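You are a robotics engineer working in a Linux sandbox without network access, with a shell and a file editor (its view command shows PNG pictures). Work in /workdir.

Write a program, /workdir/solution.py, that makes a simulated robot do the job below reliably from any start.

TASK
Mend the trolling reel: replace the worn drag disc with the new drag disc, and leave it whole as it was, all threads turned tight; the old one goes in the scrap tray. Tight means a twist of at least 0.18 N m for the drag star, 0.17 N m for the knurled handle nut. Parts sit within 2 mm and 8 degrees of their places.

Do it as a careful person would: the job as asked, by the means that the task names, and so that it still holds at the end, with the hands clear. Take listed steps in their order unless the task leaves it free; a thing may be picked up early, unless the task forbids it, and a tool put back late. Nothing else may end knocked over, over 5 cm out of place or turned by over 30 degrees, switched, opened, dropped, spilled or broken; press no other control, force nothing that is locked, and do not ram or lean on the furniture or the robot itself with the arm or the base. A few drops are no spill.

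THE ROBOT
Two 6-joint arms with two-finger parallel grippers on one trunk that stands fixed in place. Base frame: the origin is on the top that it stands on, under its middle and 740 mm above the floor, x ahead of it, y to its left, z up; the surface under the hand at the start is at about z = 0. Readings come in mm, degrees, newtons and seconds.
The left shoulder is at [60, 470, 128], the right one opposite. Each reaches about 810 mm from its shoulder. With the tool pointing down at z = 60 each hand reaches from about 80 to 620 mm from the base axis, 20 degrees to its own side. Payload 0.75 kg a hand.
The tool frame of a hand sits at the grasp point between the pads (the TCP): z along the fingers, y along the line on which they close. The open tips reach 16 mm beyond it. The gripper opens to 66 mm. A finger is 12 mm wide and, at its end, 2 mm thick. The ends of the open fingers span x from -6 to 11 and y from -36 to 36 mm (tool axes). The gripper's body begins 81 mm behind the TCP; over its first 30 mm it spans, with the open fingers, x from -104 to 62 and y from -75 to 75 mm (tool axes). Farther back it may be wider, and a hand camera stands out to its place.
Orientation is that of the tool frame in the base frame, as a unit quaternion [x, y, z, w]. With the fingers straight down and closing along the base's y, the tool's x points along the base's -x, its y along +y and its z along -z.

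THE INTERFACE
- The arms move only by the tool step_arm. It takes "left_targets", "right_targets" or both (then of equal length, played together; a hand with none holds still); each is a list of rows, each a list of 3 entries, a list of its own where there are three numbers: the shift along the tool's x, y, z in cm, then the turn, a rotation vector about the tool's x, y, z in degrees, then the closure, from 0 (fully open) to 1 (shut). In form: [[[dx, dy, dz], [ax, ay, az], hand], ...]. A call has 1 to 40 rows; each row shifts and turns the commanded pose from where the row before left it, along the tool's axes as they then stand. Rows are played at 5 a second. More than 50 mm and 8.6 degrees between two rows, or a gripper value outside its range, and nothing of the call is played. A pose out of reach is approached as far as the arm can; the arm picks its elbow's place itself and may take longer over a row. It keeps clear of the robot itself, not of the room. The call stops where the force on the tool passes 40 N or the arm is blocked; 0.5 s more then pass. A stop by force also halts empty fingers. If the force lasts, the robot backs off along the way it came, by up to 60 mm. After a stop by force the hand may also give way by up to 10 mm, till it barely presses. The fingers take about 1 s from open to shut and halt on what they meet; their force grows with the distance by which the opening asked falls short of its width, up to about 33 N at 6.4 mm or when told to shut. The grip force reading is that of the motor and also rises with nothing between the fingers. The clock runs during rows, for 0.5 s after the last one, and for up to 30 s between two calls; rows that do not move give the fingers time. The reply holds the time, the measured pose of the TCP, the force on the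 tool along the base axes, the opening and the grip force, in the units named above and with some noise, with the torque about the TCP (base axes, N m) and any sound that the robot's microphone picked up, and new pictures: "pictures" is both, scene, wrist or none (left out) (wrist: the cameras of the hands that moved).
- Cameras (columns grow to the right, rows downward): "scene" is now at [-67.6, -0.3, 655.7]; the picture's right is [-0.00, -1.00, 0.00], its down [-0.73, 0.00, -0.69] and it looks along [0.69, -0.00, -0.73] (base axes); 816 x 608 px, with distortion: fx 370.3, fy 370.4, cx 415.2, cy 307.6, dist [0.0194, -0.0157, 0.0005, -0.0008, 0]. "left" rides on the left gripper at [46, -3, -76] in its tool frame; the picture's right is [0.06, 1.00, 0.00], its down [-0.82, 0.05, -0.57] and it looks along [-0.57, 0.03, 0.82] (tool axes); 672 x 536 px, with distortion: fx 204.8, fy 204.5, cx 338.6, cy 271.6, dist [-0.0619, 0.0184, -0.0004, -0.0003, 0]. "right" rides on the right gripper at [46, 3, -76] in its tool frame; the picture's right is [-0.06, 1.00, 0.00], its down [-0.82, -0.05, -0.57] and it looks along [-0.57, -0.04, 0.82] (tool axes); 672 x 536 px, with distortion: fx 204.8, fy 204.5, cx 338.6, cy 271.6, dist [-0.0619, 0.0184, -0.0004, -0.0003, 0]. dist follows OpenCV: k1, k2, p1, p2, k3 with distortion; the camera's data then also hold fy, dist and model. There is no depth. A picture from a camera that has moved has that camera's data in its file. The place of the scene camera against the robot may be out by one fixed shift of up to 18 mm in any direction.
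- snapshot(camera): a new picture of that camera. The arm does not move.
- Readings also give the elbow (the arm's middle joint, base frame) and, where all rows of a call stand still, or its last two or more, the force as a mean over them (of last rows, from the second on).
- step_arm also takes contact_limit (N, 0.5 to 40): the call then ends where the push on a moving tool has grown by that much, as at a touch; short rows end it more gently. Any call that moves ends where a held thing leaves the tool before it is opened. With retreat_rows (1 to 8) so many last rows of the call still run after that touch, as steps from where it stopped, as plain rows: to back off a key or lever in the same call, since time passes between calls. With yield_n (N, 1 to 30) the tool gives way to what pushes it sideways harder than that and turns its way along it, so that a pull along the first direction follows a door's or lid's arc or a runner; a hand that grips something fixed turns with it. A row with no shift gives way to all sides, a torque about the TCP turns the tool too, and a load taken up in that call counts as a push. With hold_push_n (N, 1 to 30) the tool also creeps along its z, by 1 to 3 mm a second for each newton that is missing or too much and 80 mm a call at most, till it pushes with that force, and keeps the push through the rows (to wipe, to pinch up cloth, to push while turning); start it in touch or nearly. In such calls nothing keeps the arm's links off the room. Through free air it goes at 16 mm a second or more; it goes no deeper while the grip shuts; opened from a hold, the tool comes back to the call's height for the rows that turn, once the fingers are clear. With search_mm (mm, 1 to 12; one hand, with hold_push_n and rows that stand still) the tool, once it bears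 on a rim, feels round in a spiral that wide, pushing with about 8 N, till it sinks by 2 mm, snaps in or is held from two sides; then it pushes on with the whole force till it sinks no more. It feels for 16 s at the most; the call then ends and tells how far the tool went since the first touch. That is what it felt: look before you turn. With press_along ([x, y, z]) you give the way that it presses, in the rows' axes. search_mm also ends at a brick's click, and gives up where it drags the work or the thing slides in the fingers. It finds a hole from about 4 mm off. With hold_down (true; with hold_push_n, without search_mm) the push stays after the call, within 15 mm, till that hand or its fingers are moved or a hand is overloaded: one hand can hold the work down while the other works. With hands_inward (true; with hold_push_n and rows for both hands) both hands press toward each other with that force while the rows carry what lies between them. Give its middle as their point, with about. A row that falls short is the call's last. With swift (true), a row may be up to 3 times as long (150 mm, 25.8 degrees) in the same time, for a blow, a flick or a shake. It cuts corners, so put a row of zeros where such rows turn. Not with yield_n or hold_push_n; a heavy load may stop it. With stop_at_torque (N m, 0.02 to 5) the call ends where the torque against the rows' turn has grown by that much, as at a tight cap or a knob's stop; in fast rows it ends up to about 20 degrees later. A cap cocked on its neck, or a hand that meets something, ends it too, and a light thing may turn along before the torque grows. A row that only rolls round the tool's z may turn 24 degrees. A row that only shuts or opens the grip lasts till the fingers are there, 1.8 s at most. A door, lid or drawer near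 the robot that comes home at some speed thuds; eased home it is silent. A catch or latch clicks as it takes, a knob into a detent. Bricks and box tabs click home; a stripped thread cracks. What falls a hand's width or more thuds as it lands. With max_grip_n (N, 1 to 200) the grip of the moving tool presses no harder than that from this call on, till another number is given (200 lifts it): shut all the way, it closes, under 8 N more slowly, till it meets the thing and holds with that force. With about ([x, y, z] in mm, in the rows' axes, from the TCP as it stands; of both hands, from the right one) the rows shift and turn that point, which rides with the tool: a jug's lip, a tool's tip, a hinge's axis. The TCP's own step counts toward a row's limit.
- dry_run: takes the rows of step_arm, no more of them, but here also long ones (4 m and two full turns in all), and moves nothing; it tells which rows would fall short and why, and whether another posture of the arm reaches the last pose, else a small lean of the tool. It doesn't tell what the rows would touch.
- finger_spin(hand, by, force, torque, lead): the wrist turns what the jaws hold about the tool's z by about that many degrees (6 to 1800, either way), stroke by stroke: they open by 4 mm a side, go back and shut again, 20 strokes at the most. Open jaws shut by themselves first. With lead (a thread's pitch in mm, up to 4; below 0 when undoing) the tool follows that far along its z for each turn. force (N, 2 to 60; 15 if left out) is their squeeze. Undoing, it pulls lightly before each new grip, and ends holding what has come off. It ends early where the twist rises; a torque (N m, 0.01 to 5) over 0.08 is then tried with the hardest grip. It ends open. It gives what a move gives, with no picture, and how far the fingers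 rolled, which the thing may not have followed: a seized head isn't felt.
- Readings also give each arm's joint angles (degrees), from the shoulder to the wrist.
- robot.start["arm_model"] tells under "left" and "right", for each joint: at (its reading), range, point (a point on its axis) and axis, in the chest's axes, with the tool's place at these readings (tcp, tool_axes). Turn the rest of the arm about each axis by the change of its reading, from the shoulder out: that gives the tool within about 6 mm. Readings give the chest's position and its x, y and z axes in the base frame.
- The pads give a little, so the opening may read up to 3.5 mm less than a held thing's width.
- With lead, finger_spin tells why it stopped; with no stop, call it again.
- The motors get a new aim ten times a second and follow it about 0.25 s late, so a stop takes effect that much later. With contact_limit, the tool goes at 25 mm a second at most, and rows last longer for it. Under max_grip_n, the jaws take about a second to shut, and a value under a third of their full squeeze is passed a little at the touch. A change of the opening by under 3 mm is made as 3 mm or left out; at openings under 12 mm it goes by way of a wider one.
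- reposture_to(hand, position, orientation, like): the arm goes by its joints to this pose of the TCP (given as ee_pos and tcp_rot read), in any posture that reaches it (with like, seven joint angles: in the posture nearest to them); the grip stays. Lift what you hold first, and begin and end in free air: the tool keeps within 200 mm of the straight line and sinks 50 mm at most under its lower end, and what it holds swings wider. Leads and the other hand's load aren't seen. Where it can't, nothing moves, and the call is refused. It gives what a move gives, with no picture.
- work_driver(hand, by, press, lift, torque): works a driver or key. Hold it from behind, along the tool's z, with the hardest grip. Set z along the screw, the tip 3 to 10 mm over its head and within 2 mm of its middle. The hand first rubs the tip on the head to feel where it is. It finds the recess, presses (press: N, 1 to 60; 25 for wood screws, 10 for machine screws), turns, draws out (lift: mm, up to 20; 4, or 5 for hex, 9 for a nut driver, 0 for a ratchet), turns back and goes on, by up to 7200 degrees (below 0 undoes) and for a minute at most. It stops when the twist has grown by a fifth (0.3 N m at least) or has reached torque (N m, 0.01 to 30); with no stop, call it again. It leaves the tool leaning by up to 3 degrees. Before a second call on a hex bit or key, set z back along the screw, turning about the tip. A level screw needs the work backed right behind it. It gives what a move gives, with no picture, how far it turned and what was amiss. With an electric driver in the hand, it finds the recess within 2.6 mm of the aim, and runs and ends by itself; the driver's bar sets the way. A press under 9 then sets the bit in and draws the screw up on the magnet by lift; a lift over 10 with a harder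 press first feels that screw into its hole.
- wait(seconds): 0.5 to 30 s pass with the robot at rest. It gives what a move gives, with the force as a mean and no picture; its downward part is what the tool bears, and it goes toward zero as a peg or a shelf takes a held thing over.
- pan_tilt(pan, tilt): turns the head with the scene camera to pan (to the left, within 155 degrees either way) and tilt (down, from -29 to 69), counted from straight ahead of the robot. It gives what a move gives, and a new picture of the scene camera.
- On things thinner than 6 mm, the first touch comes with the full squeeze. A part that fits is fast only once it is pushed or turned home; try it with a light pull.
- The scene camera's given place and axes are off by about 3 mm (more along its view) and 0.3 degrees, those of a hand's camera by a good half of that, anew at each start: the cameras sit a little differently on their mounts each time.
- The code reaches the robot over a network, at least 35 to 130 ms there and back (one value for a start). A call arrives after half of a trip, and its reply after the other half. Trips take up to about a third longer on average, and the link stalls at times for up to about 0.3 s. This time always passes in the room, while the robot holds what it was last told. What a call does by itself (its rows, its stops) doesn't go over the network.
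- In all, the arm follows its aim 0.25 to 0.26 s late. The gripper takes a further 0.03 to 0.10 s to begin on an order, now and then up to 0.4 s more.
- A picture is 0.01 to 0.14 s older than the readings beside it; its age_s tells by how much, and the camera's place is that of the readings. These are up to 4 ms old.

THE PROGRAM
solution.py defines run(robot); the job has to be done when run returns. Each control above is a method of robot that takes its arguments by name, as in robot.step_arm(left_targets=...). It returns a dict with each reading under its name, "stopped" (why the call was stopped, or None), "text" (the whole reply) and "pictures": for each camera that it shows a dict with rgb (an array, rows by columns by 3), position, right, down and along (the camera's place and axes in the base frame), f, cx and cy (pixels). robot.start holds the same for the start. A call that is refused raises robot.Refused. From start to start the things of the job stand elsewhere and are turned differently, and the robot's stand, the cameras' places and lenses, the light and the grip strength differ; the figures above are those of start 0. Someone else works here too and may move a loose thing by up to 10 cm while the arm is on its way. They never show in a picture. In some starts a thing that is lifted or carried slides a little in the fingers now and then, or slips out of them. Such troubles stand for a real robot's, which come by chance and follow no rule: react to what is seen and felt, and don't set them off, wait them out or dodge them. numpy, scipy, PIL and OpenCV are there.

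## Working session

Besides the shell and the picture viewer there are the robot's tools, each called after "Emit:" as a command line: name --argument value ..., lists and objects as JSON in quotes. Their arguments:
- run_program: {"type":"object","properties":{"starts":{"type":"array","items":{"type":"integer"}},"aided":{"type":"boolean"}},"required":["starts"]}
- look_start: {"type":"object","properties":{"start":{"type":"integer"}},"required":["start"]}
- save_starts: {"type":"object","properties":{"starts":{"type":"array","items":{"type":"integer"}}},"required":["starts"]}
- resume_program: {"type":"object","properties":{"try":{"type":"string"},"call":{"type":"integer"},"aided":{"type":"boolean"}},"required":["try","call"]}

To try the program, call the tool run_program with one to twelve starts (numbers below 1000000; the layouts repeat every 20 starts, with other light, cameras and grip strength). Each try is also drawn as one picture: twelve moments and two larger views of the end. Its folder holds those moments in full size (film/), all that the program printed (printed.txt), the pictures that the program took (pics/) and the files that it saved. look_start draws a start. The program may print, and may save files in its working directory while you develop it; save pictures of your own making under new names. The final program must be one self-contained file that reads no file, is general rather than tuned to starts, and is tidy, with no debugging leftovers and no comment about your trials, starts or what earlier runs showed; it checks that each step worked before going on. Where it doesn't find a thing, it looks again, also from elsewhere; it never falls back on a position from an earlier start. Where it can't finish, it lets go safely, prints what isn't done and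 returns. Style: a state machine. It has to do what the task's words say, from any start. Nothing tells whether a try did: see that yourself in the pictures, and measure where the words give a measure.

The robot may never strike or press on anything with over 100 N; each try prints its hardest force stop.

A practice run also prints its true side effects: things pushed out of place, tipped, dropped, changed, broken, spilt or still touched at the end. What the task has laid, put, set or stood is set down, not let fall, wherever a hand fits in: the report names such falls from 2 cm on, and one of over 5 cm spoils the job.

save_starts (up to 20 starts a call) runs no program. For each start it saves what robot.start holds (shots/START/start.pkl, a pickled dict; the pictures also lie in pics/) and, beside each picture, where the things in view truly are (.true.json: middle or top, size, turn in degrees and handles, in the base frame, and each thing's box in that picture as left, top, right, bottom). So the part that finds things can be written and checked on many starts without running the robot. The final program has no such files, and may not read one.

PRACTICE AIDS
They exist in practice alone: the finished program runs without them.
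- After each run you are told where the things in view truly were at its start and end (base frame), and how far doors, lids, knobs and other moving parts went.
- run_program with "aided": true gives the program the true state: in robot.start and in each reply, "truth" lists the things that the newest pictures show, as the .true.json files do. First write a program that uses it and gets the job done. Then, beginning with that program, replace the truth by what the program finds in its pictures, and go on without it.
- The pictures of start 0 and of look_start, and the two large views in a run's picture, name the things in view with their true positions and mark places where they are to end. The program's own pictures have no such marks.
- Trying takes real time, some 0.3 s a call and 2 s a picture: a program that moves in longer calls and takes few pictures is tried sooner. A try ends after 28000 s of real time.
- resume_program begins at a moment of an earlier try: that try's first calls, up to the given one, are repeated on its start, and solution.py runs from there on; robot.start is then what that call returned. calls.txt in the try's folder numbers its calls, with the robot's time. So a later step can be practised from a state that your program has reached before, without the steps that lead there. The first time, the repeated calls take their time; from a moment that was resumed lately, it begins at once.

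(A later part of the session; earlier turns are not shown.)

```bash
cd /workdir; cat src/g_job.py
```

```text
# ---------------------------------------------------------------- the job

WHOLE = [NEW] + ABOVE_THE_DISC
HEAD_POSES = [(0, 60), (0, 45), (30, 55), (-30, 55)]
MOST_ROUNDS = 20
SURE, LIKELY = 1.3, 0.95


class Job(Worker):
    """The state machine: each state is a method that returns the name of the next."""

    def __init__(self, robot):
        super().__init__(robot)
        self.part = self.last_seen = self.loose = self.handed = self.reason = None
        self.rounds = dict.fromkeys([None, WORN] + WHOLE, 0)
        self.hand_yaws, self.leads, self.attempts = {}, [], 0
        self.inspected = False

    def run(self, state="survey"):
        while state:
            try:
                state = getattr(self, state)()
            except (Trouble, self.robot.Refused) as trouble:
                self.reason = str(trouble)
                self.rounds[self.part] += 1
                state = "give_up" if state == "survey" or self.rounds[self.part] > MOST_ROUNDS else "recover"

    def survey(self):
        reel, places, leaflet = Reel.find(View(self.robot.start["pictures"]["scene"])), {}, None
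        for pose in HEAD_POSES:
            reel = reel or Reel.find(self.overlook(*pose))
        if reel is None:
            raise Trouble("the reel is not to be seen")
        self.bench = Bench(reel, [arm.chain.points[0] for arm in self.arms])
        self.main, self.helper = self.arms if reel.foot[1] > 0 else self.arms[::-1]
        self.arm = self.helper
        self.rest()
        for pose in HEAD_POSES:
            view = self.overlook(*pose)
            self.bench.leaflet = self.bench.leaflet or find_leaflet(view)
            for part, level, least in ((NEW, STAND.height, 1.25), (TRAY, 0.0, 1.0)):
                merit, p, rot = best_of(part.sight(view, np.array([300.0, 0.0, level]), 420))
                if merit > least:
                    self.bench.lay(part, np.r_[p[:2], level], rot)
            if NEW in self.bench.lying and TRAY in self.bench.lying:
                return "decide"
            self.arm = self.main
            self.rest()
        raise Trouble("the new disc or the scrap tray is not to be seen")

    def decide(self):
        fitted = self.bench.fitted
        if fitted != WHOLE[:len(fitted)]:
            self.part = fitted[-1]
            return "take_off"
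        if not self.bench.in_tray(WORN):
            self.part = WORN
            return "fetch"
        if fitted != WHOLE:
            self.part = WHOLE[len(fitted)]
            return "fetch"
        return "finish" if self.inspected else "inspect"

    def route(self):
        """Where the part in the hand goes next."""
        fitted = self.bench.fitted
        if self.part is WORN:
            return "scrap" if self.scrapper() is self.arm else "hand_over"
        if self.arm is not self.main:
            return "hand_over"
        due = self.bench.in_tray(WORN) and fitted + [self.part] == WHOLE[:len(fitted) + 1]
        return "put_on" if due and self.holds_square() else "park"

    def scrapper(self):
        tray = self.bench.lying[TRAY][0] + 40 * UP
        return self.main if self.main.stretch(tray) < max(EASY_REACH, self.helper.stretch(tray)) else self.helper

    # ------------------------------------------------------------ taking apart

    def take_off(self):
        part, bench = self.part, self.bench
        p, rot = self.loose or bench.seat(part)
        self.last_seen = p
        self.use(self.main)
        arm = self.arm
        yaw = arm.bearing(p) + wrap(heading(rot) - arm.bearing(p), part.period) if part.period else 0.0
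        arm.set_opening(part.opening(rot))
        self.travel(tips_at(p, yaw) * FLAT + CRUISE * UP, yaw)
        view = self.look()
        if part.period:
            merit, _, seen = best_of(part.sight(view, p, 3, 0, ON_SHAFT))
            veer = wrap(heading(seen) - heading(rot), part.period) if merit > 1 else 0.0
            rot, yaw = about_z(veer) @ rot, yaw + veer
            if part is CRANK and not self.loose:
                bench.crank_yaw = heading(rot)
        if part.turns:
            self.undo(p, rot)
        else:
            arm.aim = attitude(yaw)
            self.reach_down(part.grip_point(p, rot, yaw))
            if not self.close_on(part, p, rot):
                raise Trouble("the fingers do not close on the %s" % part.name)
        bench.fitted.pop()
        self.loose = None
        self.leads.clear()
        self.lift_off()
        return "route"

    def lift_off(self):
        if not self.arm.move(self.hand_for(self.bench.reel.axis(SHAFT_TOP + 16)), free=False):
            raise Trouble("the %s sticks on the shaft" % self.part.name)

    def undo(self, p, rot):
        """Turn the threaded part until a light pull lifts it."""
        arm, part = self.arm, self.part
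        low, high = arm.yaw_range(p)
        yaw = low + (heading(rot) - low) % part.period if part.period else low
        goal = part.grip_point(p, rot, yaw)
        arm.move(goal * FLAT + CRUISE * UP, yaw)
        self.reach_down(goal)
        if not self.close_on(part, p, rot):
            raise Trouble("the fingers do not close on the %s" % part.name)
        for _ in range(int(part.turns * 2) + 4):
            before = arm.yaw()
            arm.roll(high - before, (high - before) / 360)
            if self.comes_away():
                return
            sweep = arm.yaw() - before
            p = np.r_[p[:2], min(p[2] + sweep / 360, part.seat + part.turns)]
            rot = self.grip_anew(p, about_z(sweep) @ rot, 0)
        raise Trouble("the %s does not come off its thread" % part.name)

    def grip_anew(self, p, rot, end):
        """Wind the open hand back to that end of its range and grip the threaded part again; gives the part's turn."""
        arm, part = self.arm, self.part
        limit, inward = arm.yaw_range(p)[end], 1 - 2 * end

        def fitting(rot):
            return limit + inward * (inward * (heading(rot) - limit) % part.period if part.period else 0.0)

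        self.last_seen = p
        self.let_go()
        if part.period:
            arm.lift(part.height + 5)
        arm.roll(fitting(rot) - arm.yaw())
        if part.period:
            merit, _, seen = best_of(part.sight(self.look(), p, 3, 0, ON_SHAFT))
            rot = about_z(heading(seen)) if merit > 0.8 else rot
            arm.move(part.grip_point(p, rot, fitting(rot)) + (part.height + 5) * UP, fitting(rot))
            arm.move(part.grip_point(p, rot, arm.aim), speed=40)
        arm.settle(part.grip_point(p, rot, arm.aim), 0.5, 3, 0.9)
        if not self.close_on(part, p, rot):
            raise Trouble("the fingers do not close on the %s" % part.name)
        return rot

    # ------------------------------------------------------------ setting down

    def park(self):
        arm, foot = self.arm, self.bench.reel.foot
        side, distance = np.sign(arm.chain.points[0, 1]), 150 + 25 * max(0, len(self.bench.fitted) - 1)

        def cost(p):
            return (abs(length(p - foot) - distance) / 3 + max(0, 320 - arm.radius(p)) + max(0, arm.radius(p) - 470)
                    + max(0, p[0] - 330) / 2 + max(0, 130 - side * (p[1] - foot[1])))

        spots = block(range(150, 441, 12), range(-540, 541, 12), (0,))
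        return self.set_aside([(cost(p), p) for p in spots if 220 < arm.radius(p) < 560], None)

    def hand_over(self):
        self.handed = self.part
        spots = [(max(arm.stretch(p + 30 * UP) for arm in self.arms), p)
                 for p in block(range(170, 431, 10), range(-160, 161, 10), (0,))]
        return self.set_aside([(1000 * max(0, far - 0.9), p) for far, p in spots if far < 1.06], self.other(self.arm))

    def set_aside(self, spots, receiver):
        """Set the part down on the best of the spots that is seen to be bare."""
        arm, part = self.arm, self.part
        for _ in range(8):
            spot, turns = self.best_place(spots, receiver)
            if spot is None:
                break
            self.travel(self.hand_for(spot + 55 * UP, turns), turns)
            view = self.look()
            self.inspect_load(view)
            view.hide(part.body(*arm.held()))
            outline = part.body(0, about_z(heading(arm.held()[1]))) * FLAT
            if view.is_bare(np.vstack([spot + outline * (k + 10 / part.reach) for k in np.linspace(0, 1, 8)])):
                return self.set_down(spot)
            spots = [(cost, p) for cost, p in spots if length(p - spot) > 30]
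        raise Trouble("there is no free place for the %s" % part.name)

    def set_down(self, spot):
        arm, part = self.arm, self.part
        goal = self.release_point(spot, arm.aim)
        arm.move(goal + 8 * UP, speed=100)
        if goal[2] > self.hand_for(spot)[2]:
            arm.move(goal, speed=20, free=False, contact_limit=16)
        elif self.bear_down(goal) > 9:
            arm.lift(30)
            raise Trouble("something is in the way under the %s" % part.name)
        arm.lift(0.3, free=False)
        p, rot = arm.held()
        self.last_seen = np.r_[part.middle(p, rot)[:2], spot[2]]
        self.hand_yaws[part] = arm.aim[0]
        self.let_go()
        arm.lift(part.height + 20, speed=100)
        found = tilt(rot) < 20 and part.locate(self.look(), self.last_seen, about_z(heading(rot)), 15)
        if not found or self.attempts:
            return "search"
        self.bench.lay(part, np.r_[found[0][:2], spot[2]], about_z(heading(found[1])))
        return "decide"

    def find_tray(self, view):
        merit, p, rot = best_of(TRAY.sight(view, self.bench.lying[TRAY][0], 130))
        if merit > 1.0:
            self.bench.lay(TRAY, p * FLAT, about_z(heading(rot)))
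        return merit > 1.0

    def scrap(self):
        arm, bench = self.arm, self.bench
        for _ in range(4):
            middle = bench.lying[TRAY][0]
            self.hover(middle + [25, 0, 125], 0.0)
            view = self.look()
            self.inspect_load(view)
            view.hide(WORN.body(*arm.held()))
            if not self.find_tray(view):
                self.hover(middle + [0, 180 * np.sign(arm.chain.points[0, 1]), 125], 0.0)
                if not any(self.find_tray(self.overlook(*pose)) for pose in HEAD_POSES):
                    raise Trouble("the scrap tray is not to be seen")
            elif length(bench.lying[TRAY][0] - middle) < 25:
                break
            if self.scrapper() is not arm:
                return "hand_over"
        spot = bench.lying[TRAY][0] + TRAY_FLOOR * UP
        turns = self.release_stance(spot, np.inf, TRAY_FLOOR)[1]
        if turns is None:
            raise Trouble("the hand has no room over the scrap tray")
        self.travel(self.hand_for(spot + 35 * UP, turns), turns)
        state = self.set_down(spot)
        if state == "decide":
            arm.lift(50, speed=100)
            self.find_tray(self.look())
        return state

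    # ------------------------------------------------------------ picking up

    def fetch(self):
        part, bench = self.part, self.bench
        p, rot = bench.lying[part]
        self.last_seen = part.middle(p, rot)
        preferred = self.hand_yaws.get(part, 0.0) + 50 * wrap(self.rounds[part], 3)
        arm = self.scrapper() if part is WORN else self.main
        cost, turns = self.stance(arm, part, p, rot, preferred)
        instead = self.stance(self.other(arm), part, p, rot, preferred, cost - 150)[1]
        if instead is not None and (turns is None or part is not self.handed):
            arm, turns = self.other(arm), instead
        if turns is None:
            raise Trouble("no hand gets at the %s" % part.name)
        self.use(arm)
        arm.set_opening(part.opening(rot))
        self.hover(part.grip_point(p, rot, turns[0]) * FLAT + (self.last_seen[2] + 78) * UP, turns[0])
        self.look_again()
        for attempt in range(3):
            p, rot = bench.lying[part]
            turns = self.stance(arm, part, p, rot, turns[0])[1]
            if turns is None:
                raise Trouble("the %s hand does not get at the %s" % (arm.side, part.name))
            goal = part.grip_point(p, rot, turns)
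            goal[2] = tips_at(part.body(p, rot)[:, 2].max() + 6, turns)[2]
            if attempt and length(turns - arm.aim) < 12:
                arm.move(arm.within_reach(goal, turns), turns)
            else:
                self.travel(goal, turns)
            if self.look_again() < 4:
                return "pick_up"
        raise Trouble("the %s does not keep its place" % part.name)

    def look_again(self):
        """Bring the lying part's pose up to date; gives how far any of it has moved."""
        part = self.part
        p, rot = self.bench.lying[part]
        level = min(abs(tilt(rot) - rest) for rest in part.grips) < 1
        found = part.locate(self.look(), p, rot, 20, LEVEL if level else ASKEW)
        if found is None:
            raise Trouble("the %s is not where it was" % part.name)
        if level:
            found = np.r_[found[0][:2], p[2]], about_z(angles(found[1] @ rot.T)[2]) @ rot
        self.bench.lay(part, *found)
        return length(found[0] - p)

    def pick_up(self):
        arm, part = self.arm, self.part
        p, rot = self.bench.lying[part]
        yaws = part.grip_yaws(rot, arm.aim[0])
        turns = np.r_[yaws[abs(yaws - arm.aim[0]).argmin()], arm.aim[1:]]
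        goal, upright = part.grip_point(p, rot, turns), tilt(rot) < 1
        if not arm.move(goal + 4 * UP, turns, speed=40, contact_limit=25):
            self.bear_down(goal)
        else:
            arm.settle(goal + 4 * UP, 0.5, 3, 1.5)
        if upright and p[2] < 1:
            tips = goal[2] - tips_at(0, turns)[2] - 5 * abs(hand_axes(turns)[2, 0])
            if not self.feel_height(goal - (tips - part.flange) * UP):
                raise Trouble("the fingers do not get down beside the %s" % part.name)
        arm.move(goal, speed=20, free=False)
        arm.settle(goal, 1.2, 2, 1.2)
        if not self.close_on(part, p, rot, 2.5 if upright else FULL_OPENING):
            raise Trouble("the fingers do not close on the %s" % part.name)
        del self.bench.lying[part]
        if not arm.lift(35, speed=70, free=False):
            self.let_go()
            raise Trouble("the %s is caught" % part.name)
        self.inspect_load(self.look())
        self.rounds[part] += not self.holds_square()
        self.leads.clear()
        return "route"

    # ------------------------------------------------------------ putting together

    def put_on(self):
        arm, part, bench = self.arm, self.part, self.bench
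        axis = bench.reel.axis
        yaw = arm.yaw_range(axis(0))[1] if part.turns else 0.0
        if part is CRANK:
            veer = wrap(bench.crank_yaw - heading(DOWN @ arm.hold[1]) - arm.bearing(axis(0)))
            yaw = arm.bearing(axis(0)) + (veer if abs(veer) < 155 else wrap(veer, 180))
        self.travel(self.hand_for(axis(SHAFT_TOP + 20), yaw), yaw)
        self.inspect_load(self.look())
        if not self.holds_square():
            self.rounds[part] += 1
            return "park"
        if part is CRANK:
            arm.aim = attitude(yaw + wrap(bench.crank_yaw - heading(DOWN @ arm.hold[1]) - yaw, 180))
        self.attempts += 1
        nudge = about_z(135 * self.attempts)[:, 0] * 1.2 * (self.attempts > 2)
        goal = self.hand_for(axis(SHAFT_TOP + 4) + nudge)
        arm.move(goal, speed=50)
        arm.settle(goal)
        arm.sounds.clear()
        if self.bear_down(self.hand_for(axis(part.seat + part.turns) + nudge)) > 4.5:
            raise Trouble("the %s does not go down the shaft" % part.name)
        self.last_seen = axis(part.seat + part.turns)
        if part.turns:
            return "screw"
        arm.lift(0.3, free=False)
        self.let_go()
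        return "press_home" if part is COVER else "withdraw"

    def press_home(self):
        """Push the cover onto its catch with both fingertips."""
        arm = self.arm
        top = tips_at(self.bench.reel.axis(COVER.seat + COVER.height), arm.aim)
        arm.move(top + 8 * UP)
        arm.set_opening(34)
        arm.settle(top + 5 * UP)
        for depth in range(3, 22, 2):
            if any("snap" in sound for sound in arm.sounds) or arm.force[2] > 33:
                break
            arm.move(top - depth * UP, speed=20, free=False, still=2)
        arm.move(top + 3 * UP, speed=40, free=False)
        if not any("snap" in sound for sound in arm.sounds):
            raise Trouble("the gear cover does not snap home")
        return "withdraw"

    def screw(self):
        arm, part, reel = self.arm, self.part, self.bench.reel
        low = arm.yaw_range(reel.foot)[0]
        rot, turned = about_z(heading(arm.held()[1])), 0.0
        for stroke in range(int(part.turns * 2) + 6):
            before = arm.yaw()
            brisk = max(0.0, min(before - low, 360 * (part.turns - 0.5) - turned))
            free = brisk < 10 or arm.roll(-brisk, -brisk / 360, stop_at_torque=0.12)
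            if free and arm.yaw() - low > 10:
                free = arm.roll(low - arm.yaw(), (low - arm.yaw()) / 360, 8.0, stop_at_torque=0.12)
            tight = not free and self.tighten(low - 10)
            turned += before - arm.yaw()
            if tight and turned < 360 * (part.turns - 1):
                raise Trouble("the %s jams on its thread" % part.name)
            if tight:
                self.let_go()
                return "withdraw"
            if stroke == 0 and self.comes_away():
                raise Trouble("the %s does not take its thread" % part.name)
            p = reel.axis(part.seat + max(0.0, part.turns - turned / 360))
            rot = self.grip_anew(p, about_z(arm.yaw() - before) @ rot, 1)
        raise Trouble("the %s does not get tight" % part.name)

    def tighten(self, last_yaw):
        """Turn on in small steps until the twist, less the wrist's own friction, is well above what is asked."""
        arm, twists = self.arm, []
        while arm.yaw() > last_yaw and len(twists) < 25:
            arm.roll(-2.5, still=2)
            twists.append(-arm.twist - np.mean(arm.idle_twists))
            if len(twists) > 1 and min(twists[-2:]) > 1.6 * self.part.tight:
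                return True
        return False

    def withdraw(self):
        arm = self.arm
        arm.lift(20)
        self.look()
        arm.move(arm.position() * FLAT + CRUISE * UP, speed=100)
        self.bench.fitted.append(self.part)
        self.attempts = 0
        return "decide"

    # ------------------------------------------------------------ when a step has not worked

    def recover(self):
        """Keep the part if it is still held and free to move; otherwise clear the hand and look for it."""
        arm, axis = self.arm, self.bench.reel.axis
        if arm.load:
            self.last_seen = p = arm.held()[0]
            on_shaft = length((p - axis(0)) * FLAT) < 8 and p[2] < SHAFT_TOP + 10
            if arm.still_holds():
                if not on_shaft:
                    return "route"
                if self.part not in self.bench.fitted and self.comes_away():
                    self.lift_off()
                    return "park" if self.attempts % 3 == 2 else "route"
                self.let_go()
        return "search"

    def search(self):
        """Find the part anew, on the shaft or lying somewhere; the next grip has to prove that it is there."""
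        part, bench = self.part, self.bench
        self.rounds[part] += 1
        if self.rounds[part] > MOST_ROUNDS:
            return "give_up"
        self.use(self.arm if self.arm.calibrated else self.main)
        bench.lying.pop(part, None)
        bench.fitted = [other for other in bench.fitted if other is not part]
        self.margin = WARY_MARGIN
        self.loose = self.search_shaft()
        found = self.loose or self.search_bench()
        if found is None:
            self.rounds[part] += 6
            self.leads.clear()
            raise Trouble("the %s is not to be found" % part.name)
        self.margin = MARGIN
        self.leads.append(found)
        if self.loose:
            bench.fitted.append(part)
            return "take_off"
        bench.lay(part, *found)
        if part is WORN and bench.in_tray(WORN):
            return "decide"
        return "decide" if tilt(found[1]) < 1 and length(found[0] - self.last_seen) < 15 else "fetch"

    def search_shaft(self):
        """The part's pose on the shaft, if it is seen there or was last there, and grips have not disproved it."""
        part, axis = self.part, self.bench.reel.axis
        off_axis = length((self.last_seen - axis(0)) * FLAT)
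        tries = sum(length((p - axis(0)) * FLAT) < 1e-6 for p, _ in self.leads)
        if off_axis > 60 or self.last_seen[2] < 80 or tries > 2:
            return None
        self.use(self.main)
        view = self.peer(axis(0), CRUISE, 40 - 45 * tries)
        heights = np.arange(part.seat, SHAFT_TOP + 1, 2.0) if view else []
        merit, p, rot = best_of([found for z in heights for found in part.sight(view, axis(z), 1, 0, ON_SHAFT)])
        rested = np.clip(self.last_seen[2], part.seat, part.seat + part.turns)
        if merit > 1.15:
            return axis(p[2] if tries == 1 else rested), about_z(heading(rot))
        return (axis(rested), self.bench.seat(part)[1]) if off_axis < 12 and not tries else None

    def search_bench(self):
        """The part's pose by the first sure sighting, or else by the best one; near its last place first."""
        spots = [self.last_seen * FLAT + [87 * i, 100 * (j + i % 2 / 2), 0] for i in range(-6, 7) for j in range(-11, 12)]
        spots = sorted((p for p in spots if 60 < p[0] < 560 and abs(p[1]) < 600), key=lambda p: length(p - self.last_seen))
        examined, best = [], best_of([])
        for near in (True, False):
            for spot, view in self.sweep([p for p in spots if (length((p - self.last_seen) * FLAT) < 220) == near]):
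                for merit, p, rot in sorted(self.likenesses(view, spot, 70), key=lambda entry: -entry[0])[:4]:
                    middle = self.part.middle(p, rot)
                    if merit > LIKELY and all(length(middle - other) > 15 for other in examined):
                        examined.append(middle)
                        best = best_of([best, self.examine(middle)])
                        if best[0] > SURE:
                            return best[1:]
            if best[0] > LIKELY:
                return best[1:]
        return None

    def sweep(self, spots):
        """Pictures of the spots, by the working arm as far as it gets and then by the other."""
        for arm in (self.arm, self.other(self.arm)):
            left_out = []
            for spot in spots:
                view = None
                if length(arm.within_reach(spot + 110 * UP) - spot - 110 * UP) < 60:
                    self.use(arm)
                    view = self.peer(spot, 105)
                if view:
                    yield spot, view
                else:
                    left_out.append(spot)
            spots = left_out

    def likenesses(self, view, spot, radius, spread=LEVEL, tilts=None):
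        """Merit and pose of what looks like the part, in any way that it could lie near the spot."""
        part, bench = self.part, self.bench

        def disproved(p, rot):
            return sum(length(part.middle(p, rot) - part.middle(*lead)) < 10 and abs(tilt(rot) - tilt(lead[1])) < 45
                       for lead in self.leads) > 1

        return [(merit + part.odds.get(rest, 0.0), p, rot)
                for level in bench.levels(spot, radius + part.reach / 2, part) for rest in tilts or part.grips
                for merit, p, rot in part.sight(view, spot * FLAT + level * UP, radius, rest, spread)
                if bench.bears(part, p, rot) and not disproved(p, rot)]

    def examine(self, middle):
        """Look closely, from other sides, at what seems to be the part; gives the best merit and pose."""
        part, bench, found = self.part, self.bench, []
        for veer in (35, -40):
            view = self.peer(middle, middle[2] + 60, veer)
            if view is None:
                continue
            found += [(merit, *bench.settled(part, p, rot)) for merit, p, rot in self.likenesses(view, middle, 20)]
            if bench.clearance(middle[None] * FLAT) < part.reach + 10:
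                found += [(merit - 0.15, p, rot) for merit, p, rot in self.likenesses(view, middle, 20, ASKEW)]
                if best_of(found)[0] < SURE:
                    leaning = [22, 45, 67] + [135, 158] * (180 in part.grips)
                    found += [(merit - 0.2, p, rot) for merit, p, rot in self.likenesses(view, middle, 20, ASKEW, leaning)]
            if part is WORN:
                self.find_tray(view)
        return best_of(found)

    # ------------------------------------------------------------ the end

    def inspect(self):
        """See that the worn disc still lies in the tray."""
        self.part, self.inspected = WORN, True
        self.rest()
        view = self.overlook(*HEAD_POSES[0])
        seen = self.find_tray(view)
        self.last_seen = self.bench.lying[TRAY][0] + TRAY_FLOOR * UP
        merit, p, rot = best_of(WORN.sight(view, self.last_seen, 35))
        if not seen or merit < 1.0:
            return "search"
        self.bench.lay(WORN, p, rot)
        return "decide"

    def finish(self):
        self.rest()
        print("The new drag disc is fitted, the threads are tight and the worn disc lies in the scrap tray.")

    def give_up(self):
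        """Set down what is held, take the hand clear and tell what is left undone."""
        arm, bench = self.arm, self.bench
        for step in (self.recover, self.park, self.put_down_here, self.rest) if bench else ():
            try:
                if arm.load or step == self.rest:
                    step()
            except (Trouble, self.robot.Refused):
                continue
        fitted = bench.fitted[:len(bench.fitted) - bool(self.loose)] if bench else [WORN]
        undone = ["the %s is not refitted" % part.name for part in WHOLE if part not in fitted]
        undone += ["the worn disc is not in the scrap tray"] * (not bench or not bench.in_tray(WORN))
        print("Stopped, because %s. Not done: %s." % (self.reason, "; ".join(undone) or "the last check"))

    def put_down_here(self):
        try:
            self.bear_down(self.hand_for(self.arm.held()[0] * FLAT))
        finally:
            self.let_go()


def run(robot):
    Job(robot).run()
```

```bash
cd /workdir; cat src/e_bench.py src/f_hands.py
```

```text
# ---------------------------------------------------------------- room to move

CRUISE = 205.0
FINGER_GIRTH = np.array([(-55, -25, 35, 42), (-40, -16, 25, 25), (-20, -10, 19, 10), (0, -6, 13, 5), (TIP, -3, 9, 2.5)])
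GRIPPER_BODY = np.vstack([block(np.linspace(30, 66, 4), np.linspace(-25, 25, 4), (-60,)),
                          block(np.linspace(-104, 62, 11), np.linspace(-75, 75, 10), (-81,)),
                          block((-104, -50, 0, 62), (-75, -25, 25, 75), (-120,)), ring(60.0, -170.0, n=12), ring(60.0, -220.0, n=12)])


def hand_shape(width):
    """Points on the outside of the hand, in the tool frame."""
    points = [GRIPPER_BODY]
    for z in np.linspace(-55, TIP, 10):
        back, front, thickness = (np.interp(z, FINGER_GIRTH[:, 0], FINGER_GIRTH[:, k]) for k in (1, 2, 3))
        sideways = width / 2 + np.array([0, thickness / 2, thickness])
        points.append(block(np.linspace(back, front, 3), np.r_[sideways, -sideways], (z,)))
    return np.vstack(points)


def find_leaflet(view):
    """The pose of the standing leaflet's lower edge, found by that edge and the print behind it; or None."""
    soft = cv2.GaussianBlur(view.image.mean(-1), (0, 0), 0.7)
    printed = (np.hypot(cv2.Sobel(soft, -1, 1, 0), cv2.Sobel(soft, -1, 0, 1)) > 0.35).astype(np.float32)
    flat = np.stack([*np.meshgrid(np.arange(250, 800, 3.0), np.arange(-720, 720, 3.0)), np.zeros((480, 184))], -1)
    best, found = 0.45, None
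    for yaw in range(-30, 31, 2):
        grid = flat @ about_z(yaw).T
        pixels = view.project(grid)
        level, busy = view.sample(pixels, soft), cv2.blur(view.sample(pixels, printed), (12, 1))
        rise = np.clip(np.roll(level, -2, 1) - np.roll(level, 1, 1), -0.15, 0.15) / 0.15
        score = cv2.blur(rise + np.roll(busy, -16, 1) - 2 * np.roll(busy, 9, 1), (1, 140))[:, 16:-30]
        _, value, _, (column, row) = cv2.minMaxLoc(score)
        if value > best:
            best, found = value, (grid[row, column + 16], about_z(yaw))
    return found


def gaps(points, boxes):
    """For each point and each box: how far the point is beside the box, and how far above it."""
    dx, dy = points[:, :1] - boxes[:, 0], points[:, 1:2] - boxes[:, 1]
    c, s = np.cos(np.radians(boxes[:, 2])), np.sin(np.radians(boxes[:, 2]))
    along, across = abs(c * dx + s * dy) - boxes[:, 3], abs(c * dy - s * dx) - boxes[:, 4]
    return np.hypot(np.maximum(along, 0), np.maximum(across, 0)) - boxes[:, 5], points[:, 2:] - boxes[:, 6]


class Bench:
    """What is known of where things are: the reel, the parts on its shaft, and the things that lie about."""

    def __init__(self, reel, feet):
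        self.reel, self.feet = reel, feet
        self.fitted = [WORN] + ABOVE_THE_DISC
        self.lying = {}
        self.leaflet = None
        self.crank_yaw = reel.yaw - 90

    def seat(self, part):
        return self.reel.axis(part.seat), about_z(self.crank_yaw if part is CRANK else self.reel.yaw)

    def lay(self, part, p, rot):
        self.lying[part] = p, rot
        if part is NEW and p[2] == STAND.height:
            self.lying[STAND] = p * FLAT, np.eye(3)

    def in_tray(self, part):
        if part not in self.lying:
            return False
        p, rot = self.lying[TRAY]
        return abs((part.middle(*self.lying[part]) - p) @ rot).max() < 36 and part.middle(*self.lying[part])[2] < 25

    def supports(self, but=None):
        """What a part could lie on, as upright boxes: x, y, yaw, half length, half width, corner radius, height."""
        boxes = [(36.5, 0, 85, 70.5, 0, 10), (36.5, 0, 12, 92, 0, 10), (*CAGE, 0, 0, 54, 88), (0, 0, 0, 0, 22, WORN.seat)]
        rows = [(*self.reel.place([x, y, 0])[:2], self.reel.yaw, *size) for x, y, *size in boxes]
        for part, (p, rot) in [*((part, self.seat(part)) for part in self.fitted), *self.lying.items()]:
            if part is TRAY:
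                rows += [(*p[:2], heading(rot), 46, 46, 9, TRAY_FLOOR)]
            elif part is not but:
                size = (51, 0, 10 + 6 * abs(rot[2, 1])) if part is CRANK else (0, 0, part.reach)
                rows += [(*part.middle(p, rot)[:2], heading(rot), *size, part.body(p, rot)[:, 2].max())]
        return np.array(rows)

    def obstacles(self, but=None):
        rows = [(*self.reel.place([88, 0, 0])[:2], self.reel.yaw, 20, 64, 0, 66), (*self.reel.foot[:2], 0, 0, 0, 12, SHAFT_TOP)]
        if TRAY in self.lying:
            p, rot = self.lying[TRAY]
            rows += [(*(p + rot @ about_z(k)[:, 1] * 51)[:2], heading(rot) + k, 50, 0, 4, 22) for k in range(0, 360, 90)]
        if self.leaflet:
            p, rot = self.leaflet
            rows += [(*(p + rot[:, 0] * (92 + 0.45 * z))[:2], heading(rot), 100, 220, 0, z + 30) for z in range(0, 250, 30)]
        rows += [(*foot[:2], 0, 0, 0, *size) for foot in self.feet for size in ((105, 40), (72, 190))]
        return np.vstack([self.supports(but), rows, (0, 0, 0, 0, 0, 65, 700)])

    def clearance(self, points, but=None, floor=0.0):
        boxes = self.obstacles(but)
        return float(np.maximum(*gaps(points, boxes[boxes[:, 6] > floor])).min())

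    def room(self, shape, p, turns, but=None, floor=0.0):
        """How far the shape stays from all that rises above the floor, and the gripper's body from the bench."""
        points = shape @ hand_axes(turns).T + p
        return min(self.clearance(points, but, floor + 2.5), points[:len(GRIPPER_BODY), 2].min() - 3)

    def least_height(self, shape, p, turns, margin, floor):
        """How high the TCP has to be over p for the shape to clear everything by the margin, and the bench by `floor`."""
        points = shape @ hand_axes(turns).T + p * FLAT
        beside, above = gaps(points, self.obstacles())
        return float(max(np.where(beside < margin, margin - above, 0.0).max(), floor - points[:, 2].min()))

    def levels(self, spot, radius, part):
        """The heights on which the part could lie within the radius of the spot."""
        beside, above = gaps(spot[None] * FLAT, self.supports())
        heights = np.r_[0.0, STAND.height * (part is NEW), -above[beside < radius]]
        return [z for z in np.unique(heights) if not ((heights < z) & (heights > z - 3.5)).any()]

    def settled(self, part, p, rot):
        """The pose of rest that is nearest to the given one."""
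        rest = min(part.grips, key=lambda rest: abs(rest - tilt(rot)))
        middle, rested = part.middle(p, rot), about_z(heading(rot)) @ turn([rest, 0, 0])
        levels = self.levels(middle, part.reach, part)
        level = min(levels, key=lambda z: abs(z - part.body(p, rot)[:, 2].min()))
        return (middle - part.middle(0, rested)) * FLAT + (level - part.body(0, rested)[:, 2].min()) * UP, rested

    def bears(self, part, p, rot):
        """Whether the part could lie at this pose: on something, and not inside the reel or another part."""
        body = part.body(p, rot)
        beside, above = gaps(np.vstack([body, part.middle(p, rot)]), self.supports())
        resting = body[:, 2].min() < 7 + STAND.height * (part is NEW) or ((beside < 2) & (above < 7)).any()
        in_a_foot = min(length((p - foot) * FLAT) for foot in self.feet) < 90
        return resting and not in_a_foot and not ((beside[-1] < -2) & (above[-1] < -3)).any()


# ---------------------------------------------------------------- moving, looking and gripping

MARGIN, WARY_MARGIN = 14.0, 35.0


class Worker:
    """What the states are made of; one arm works at a time."""

    def __init__(self, robot):
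        self.robot = robot
        self.arms = [Arm(robot, "left"), Arm(robot, "right")]
        self.main = self.helper = self.arm = self.bench = None
        self.margin = MARGIN

    def other(self, arm):
        return self.arms[arm is self.arms[0]]

    def shape(self):
        arm = self.arm
        points = hand_shape(arm.width)
        return np.vstack([points, arm.load.body(*arm.hold)]) if arm.load else points

    def way(self, goal, turns):
        """Joint angles that take the hand to the goal, just clear of what lies between; or None."""
        arm, shape = self.arm, self.shape()
        start, goal = np.r_[arm.position(), arm.attitude()], np.r_[goal, attitude(turns)]
        floor = self.margin + (21.0 if arm.load else 56.0)
        middle = arm.within_reach([250.0, (start[1] + goal[1]) / 2, CRUISE], stretch=0.9)
        for corners in ([start, goal], [start, np.r_[middle, attitude((start[3] + goal[3]) / 2)], goal]):
            track = [start]
            for a, b in zip(corners, corners[1:]):
                n = 3 * int(np.ceil(max(length((b - a)[:2]) / 30, length((b - a)[3:]) / 8.3, 1)))
                track += list(np.linspace(a, b, n + 1)[1:])
            heights = np.array([self.bench.least_height(shape, pose[:3], pose[3:], self.margin, floor) for pose in track])
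            heights = np.array([heights[max(0, i - 3):i + 4].max() for i in range(0, len(track), 3)])
            heights[[0, -1]] = np.maximum(heights[[0, -1]], [start[2], goal[2]])
            track = np.array(track[::3])
            along = np.r_[0, np.cumsum(np.linalg.norm(np.diff(track[:, :2], axis=0), axis=1))]
            track[:, 2] = (heights - 1.3 * abs(along - along[:, None])).max(1)
            path = arm.line([np.r_[arm.within_reach(pose[:3], pose[3:]), pose[3:]] for pose in track] + [goal])
            if path:
                return path
        return None

    def travel(self, goal, turns, path=None):
        arm = self.arm
        path = path or self.way(arm.within_reach(goal, turns, FULL_REACH - 0.002), turns)
        if path is None:
            raise Trouble("the %s hand finds no free way" % arm.side)
        arm.aim = attitude(turns)
        if not arm.follow(path):
            self.margin = WARY_MARGIN
            raise Trouble("the %s hand was stopped on its way" % arm.side)

    def hover(self, goal, turns):
        """Go to the goal, or as near above it as there is room."""
        goal = self.arm.within_reach(goal, turns)
        goal[2] = max(goal[2], self.bench.least_height(self.shape(), goal, turns, MARGIN, 0))
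        self.travel(goal, turns)

    def visit(self, goal, yaw):
        """Go to a place to look from, if it has room and can be reached."""
        goal = self.arm.within_reach(goal, stretch=0.97)
        path = self.bench.room(self.shape(), goal, yaw) > MARGIN - 1 and self.way(goal, yaw)
        if path:
            self.travel(goal, yaw, path)
        return bool(path)

    def peer(self, spot, height, veer=0.0):
        """A picture of the spot from above, with the camera on its far side from the reel; or None."""
        arm, bearing = self.arm, self.arm.bearing(spot)
        toward = self.bench.reel.place(np.r_[CAGE, 0]) - spot * FLAT
        yaw = np.degrees(np.arctan2(toward[1], toward[0])) if 50 < length(toward) < 170 else bearing
        beyond = spot - arm.within_reach(spot * FLAT + height * UP, stretch=0.97)
        if length(beyond * FLAT) > 18:
            yaw, veer = np.degrees(np.arctan2(beyond[1], beyond[0])), veer / 3
        yaw = bearing + np.clip(wrap(yaw + veer - bearing), -150, 150)
        goal = (spot - beyond) * FLAT - 15 * about_z(yaw)[:, 0]
        goal[2] = max(height, self.bench.least_height(hand_shape(FULL_OPENING), goal, yaw, self.margin, 0))
        if not self.visit(goal, yaw):
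            return None
        if arm.closure > 0:
            arm.set_opening(FULL_OPENING)
        return self.look()

    def look(self, rough=False):
        """A picture from the hand; where it shows the reel well, the arm's calibration learns from it."""
        arm = self.arm
        view = arm.picture()
        if arm.width > FULL_OPENING - 1 and len(arm.calibration.shifts) < 7:
            arm.calibration.add_fingers(view, FULL_OPENING)
        free = view.free.copy()
        if arm.load:
            view.hide(arm.load.body(*arm.held()))
        seen = self.bench.reel.fit(view, arm.position(), rough)
        if seen:
            arm.calibration.add_view(arm.q, *seen)
        view.p, view.rot = arm.calibration.camera(arm.q)
        view.free = free
        return view

    def overlook(self, pan, tilt):
        return View(self.robot.pan_tilt(pan=pan, tilt=tilt)["pictures"]["scene"])

    def rest(self):
        goal = np.array([300.0, 450.0 * np.sign(self.arm.chain.points[0, 1]), 280.0])
        p = self.arm.position()
        if abs(p[1] - goal[1]) > 40 or p[2] < 240:
            self.travel(goal, 0.0)

    def use(self, arm):
        """Let this arm work; the other one makes room, and an arm that has not seen the reel yet calibrates on it."""
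        if self.arm is not arm:
            self.rest()
        self.arm = arm
        if not arm.calibrated:
            self.calibrate()

    def calibrate(self):
        arm, reel = self.arm, self.bench.reel
        outward = (arm.chain.points[0] - reel.foot) * FLAT
        outward /= length(outward)
        across, facing = np.cross(UP, outward), arm.bearing(reel.foot)
        if arm is self.main:
            stops = [(0, 0, 245, 50), (0, 0, 220, -35), (100, -30, 220, 0), (80, 70, 235, 40), (-10, 70, 220, 60),
                     (0, 0, 215, 120), (150, 40, 180, 10)]
        else:
            stops = [(130, 0, 230, 0), (160, 60, 200, -20), (160, -70, 200, 25), (220, 0, 130, 0), (150, 0, 150, 0)]
        arm.set_opening(FULL_OPENING)
        for out, aside, height, veer in stops:
            if self.visit(reel.axis(height) + out * outward + aside * across, facing + veer):
                self.look(rough=len(arm.calibration.views) < 3)
        if len(arm.calibration.views) < 3:
            raise Trouble("the %s hand's camera does not make out the reel" % arm.side)
        if arm is self.main:
            top = tips_at(reel.axis(NUT.seat + NUT.height), facing)
            arm.set_opening(12)
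            self.travel(top * FLAT + CRUISE * UP, facing)
            arm.move(top + 8 * UP, speed=50)
            if not self.feel_height(top):
                raise Trouble("the handle nut is not felt where it was seen")
            arm.move(top * FLAT + CRUISE * UP, free=False)
        arm.calibrated = True

    # ------------------------------------------------------------ choosing how to stand

    def cheapest(self, arm, options, shape, target, bound, but=None, floor=0.0):
        """Of the options (cost, attitude), the best that the arm reaches with room to spare, if it is under the bound."""
        best = bound, None
        for cost, turns in sorted(options, key=lambda option: option[0]):
            if cost >= best[0]:
                break
            goal = target(turns)
            low, high = arm.yaw_range(goal)
            stretch = arm.stretch(goal + 15 * UP, turns) if low < turns[0] < high else 1.0
            if stretch < FULL_REACH - 0.002:
                room = self.bench.room(shape, goal, turns, but, floor)
                cost += 8 * max(0.0, 14 - room) + 4000 * max(0.0, stretch - 0.972)
                if room > 3 and cost < best[0] and arm.reaches(goal, turns):
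                    best = cost, turns
        return best

    def stance(self, arm, part, p, rot, preferred=0.0, bound=np.inf):
        """Cost and attitude of the arm's best grip on a lying part; the hand leans for room, for reach or to right it."""
        options = []
        for yaw in part.grip_yaws(rot, preferred):
            for pitch in (0, 15, -15, 27, -27, 38, -38):
                turns = np.array([yaw, 0.0, pitch])
                skew = tilt(DOWN @ hand_axes(turns).T @ rot)
                options.append((abs(yaw - preferred) / 4 + (80 + 2 * abs(pitch)) * (pitch != 0) + 10 * max(0, skew - 62), turns))
        return self.cheapest(arm, options, hand_shape(part.opening(rot)), lambda turns: part.grip_point(p, rot, turns),
                             bound, part, part.body(p, rot)[:, 2].min())

    def release_stance(self, spot, bound, floor=0.0):
        """Cost and attitude for setting the held part down on the spot, as near to upright as the hand can lean."""
        arm = self.arm
        hold, yaw = DOWN @ arm.hold[1], arm.yaw()
        righting = np.cross(hold[:, 2] + [0, 0.3 * (tilt(hold) > 160), 0], UP)[:2]
        most = 72 if arm.load in (PLATE, STAR) and tilt(hold) > 100 else 44
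        righting *= min(round(tilt(hold)), most) / max(length(righting), 1e-9)
        options = []
        for lean in [(0, 0), (0, 15), (0, -15)] + [righting * share for share in (1, 0.87, 0.7) if righting.any()]:
            rest = tilt(turn([*lean, 0]) @ hold) - max(0.0, tilt(hold) - most)
            options += [(abs(veer) / 4 + 6 * rest, np.r_[yaw + veer, lean]) for veer in range(-300, 301, 20)]
        return self.cheapest(arm, options, hand_shape(min(FULL_OPENING, arm.grip + 16)),
                             lambda turns: self.release_point(spot, turns), bound, None, floor)

    def release_point(self, spot, turns):
        """Where the TCP lets the part go: so that it stands on the spot, unless a steep hand has to stay higher."""
        goal = self.hand_for(spot, turns)
        lowest = (GRIPPER_BODY @ hand_axes(turns)[2]).min() + goal[2]
        return goal + (10 - lowest) * UP if lowest < 0 else goal

    def best_place(self, spots, receiver):
        """Of the spots (cost, place), the best for the held part, and the hand's attitude there."""
        arm, part = self.arm, self.arm.load
        wanted = 28.0 if tilt(DOWN @ arm.hold[1]) < 45 else 60.0
        best = np.inf, None, None
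        for cost, spot in sorted(spots, key=lambda entry: entry[0]):
            if cost >= best[0]:
                break
            gap = self.bench.clearance(spot[None]) - part.grips[0][2] / 2
            if gap < 7 or cost + 5 * (wanted - gap) >= best[0]:
                continue
            extra, turns = self.release_stance(spot, best[0] - cost)
            if turns is not None:
                rot = about_z(heading(hand_axes(turns) @ arm.hold[1]))
                gap = self.bench.clearance(part.body(spot, rot) * FLAT)
                cost += extra + 5 * max(0.0, wanted - gap) if gap > 7 else np.inf
                if receiver and cost < best[0]:
                    cost += self.stance(receiver, part, spot, rot, bound=best[0] - cost + 1)[0]
                best = (cost, spot, turns) if cost < best[0] else best
        return best[1:]

    # ------------------------------------------------------------ touching and holding

    def bear_down(self, goal):
        """Lower the hand towards the goal until it does not follow any more; gives how far above the goal it then is."""
        arm = self.arm
        step = np.clip(2.5 * (arm.radius(goal) / 380) ** 1.5, 1.2, 2.5)
        for _ in range(6):
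            if arm.position()[2] > goal[2] + 4:
                arm.move(goal + 2 * UP, speed=25, free=False, contact_limit=16)
            for aim in arm.position()[2] - step * np.arange(1, 6):
                before = arm.position()[2]
                arm.move(np.r_[goal[:2], aim], speed=20, free=False, still=2)
                if before - arm.position()[2] < 0.28 * step and arm.force[2] > 4:
                    return arm.position()[2] - goal[2]
            if aim < goal[2] - 8:
                break
        return arm.position()[2] - goal[2]

    def feel_height(self, goal):
        """Touch down with the fingertips, which puts the TCP at the goal's height; tells whether it was there."""
        felt = abs(self.bear_down(goal)) < 6
        if felt:
            self.arm.calibration.add_touch(self.arm.q, goal[2])
        return felt

    def reach_down(self, goal):
        arm = self.arm
        for height, speed in ((6, 80), (0, 30)):
            if not arm.move(goal + height * UP, speed=speed):
                raise Trouble("something is in the fingers' way")
            arm.settle(goal + height * UP)
            if height:
                self.look()

    def close_on(self, part, p, rot, tolerance=2.5):
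        """Shut the fingers on the part and check that they hold it."""
        arm = self.arm
        arm.set_opening(0)
        if arm.width < 3 or abs(arm.width - part.grip(rot)[2]) > tolerance:
            arm.set_opening(part.opening(rot))
            return False
        hand_p, hand_rot = arm.pose()
        x, z, _ = part.grip(rot)
        offset, axes = hand_rot.T @ (p - hand_p), hand_rot.T @ rot
        offset[1] = -(axes @ [x, 0.0, z])[1]
        arm.load, arm.grip, arm.hold = part, arm.width, (offset, squared(axes))
        return True

    def let_go(self):
        self.arm.load = None
        self.arm.set_opening(self.arm.grip + 16)

    def inspect_load(self, view):
        """Measure how the part sits in the fingers."""
        arm = self.arm
        found = arm.load.locate(view, *arm.held(), 12, IN_HAND)
        if found:
            hand_p, hand_rot = arm.pose()
            arm.hold = hand_rot.T @ (found[0] - hand_p), squared(hand_rot.T @ found[1])

    def holds_square(self):
        """Whether the part sits in the fingers as it should for going on the shaft."""
        arm, part = self.arm, self.arm.load
        off = arm.hold[0] - [PAD, 0.0, TIP + part.tips]
        return (tilt(DOWN @ arm.hold[1]) < 1 and abs(arm.grip - part.grips[0][2]) < 2.5
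                and length(off[:2]) < (3.0 if part.turns else 6.0) and abs(off[2]) < 6)

    def hand_for(self, p, turns=None):
        """Where the TCP has to be for the held part to stand on p."""
        arm = self.arm
        axes = hand_axes(arm.aim if turns is None else turns)
        tips = block((-2, 8), (-arm.grip / 2 - 2, arm.grip / 2 + 2), (TIP - 1,))
        lowest = (np.vstack([arm.load.body(*arm.hold), tips]) @ axes[2]).min()
        return p - np.r_[(axes @ arm.load.middle(*arm.hold))[:2], lowest]

    def comes_away(self):
        """Pull lightly on the held part; if it stays, the hand is put back."""
        arm = self.arm
        p = arm.position()
        arm.move(p + 6 * UP, free=False, still=2)
        if arm.position()[2] - p[2] > 2.2:
            return True
        arm.move(p, free=False)
        return False


def squared(hold):
    """The axes of a part in the fingers, with a tilt that is too small to be measured left out."""
    return DOWN @ about_z(heading(DOWN @ hold)) if tilt(DOWN @ hold) < 7 else hold
```

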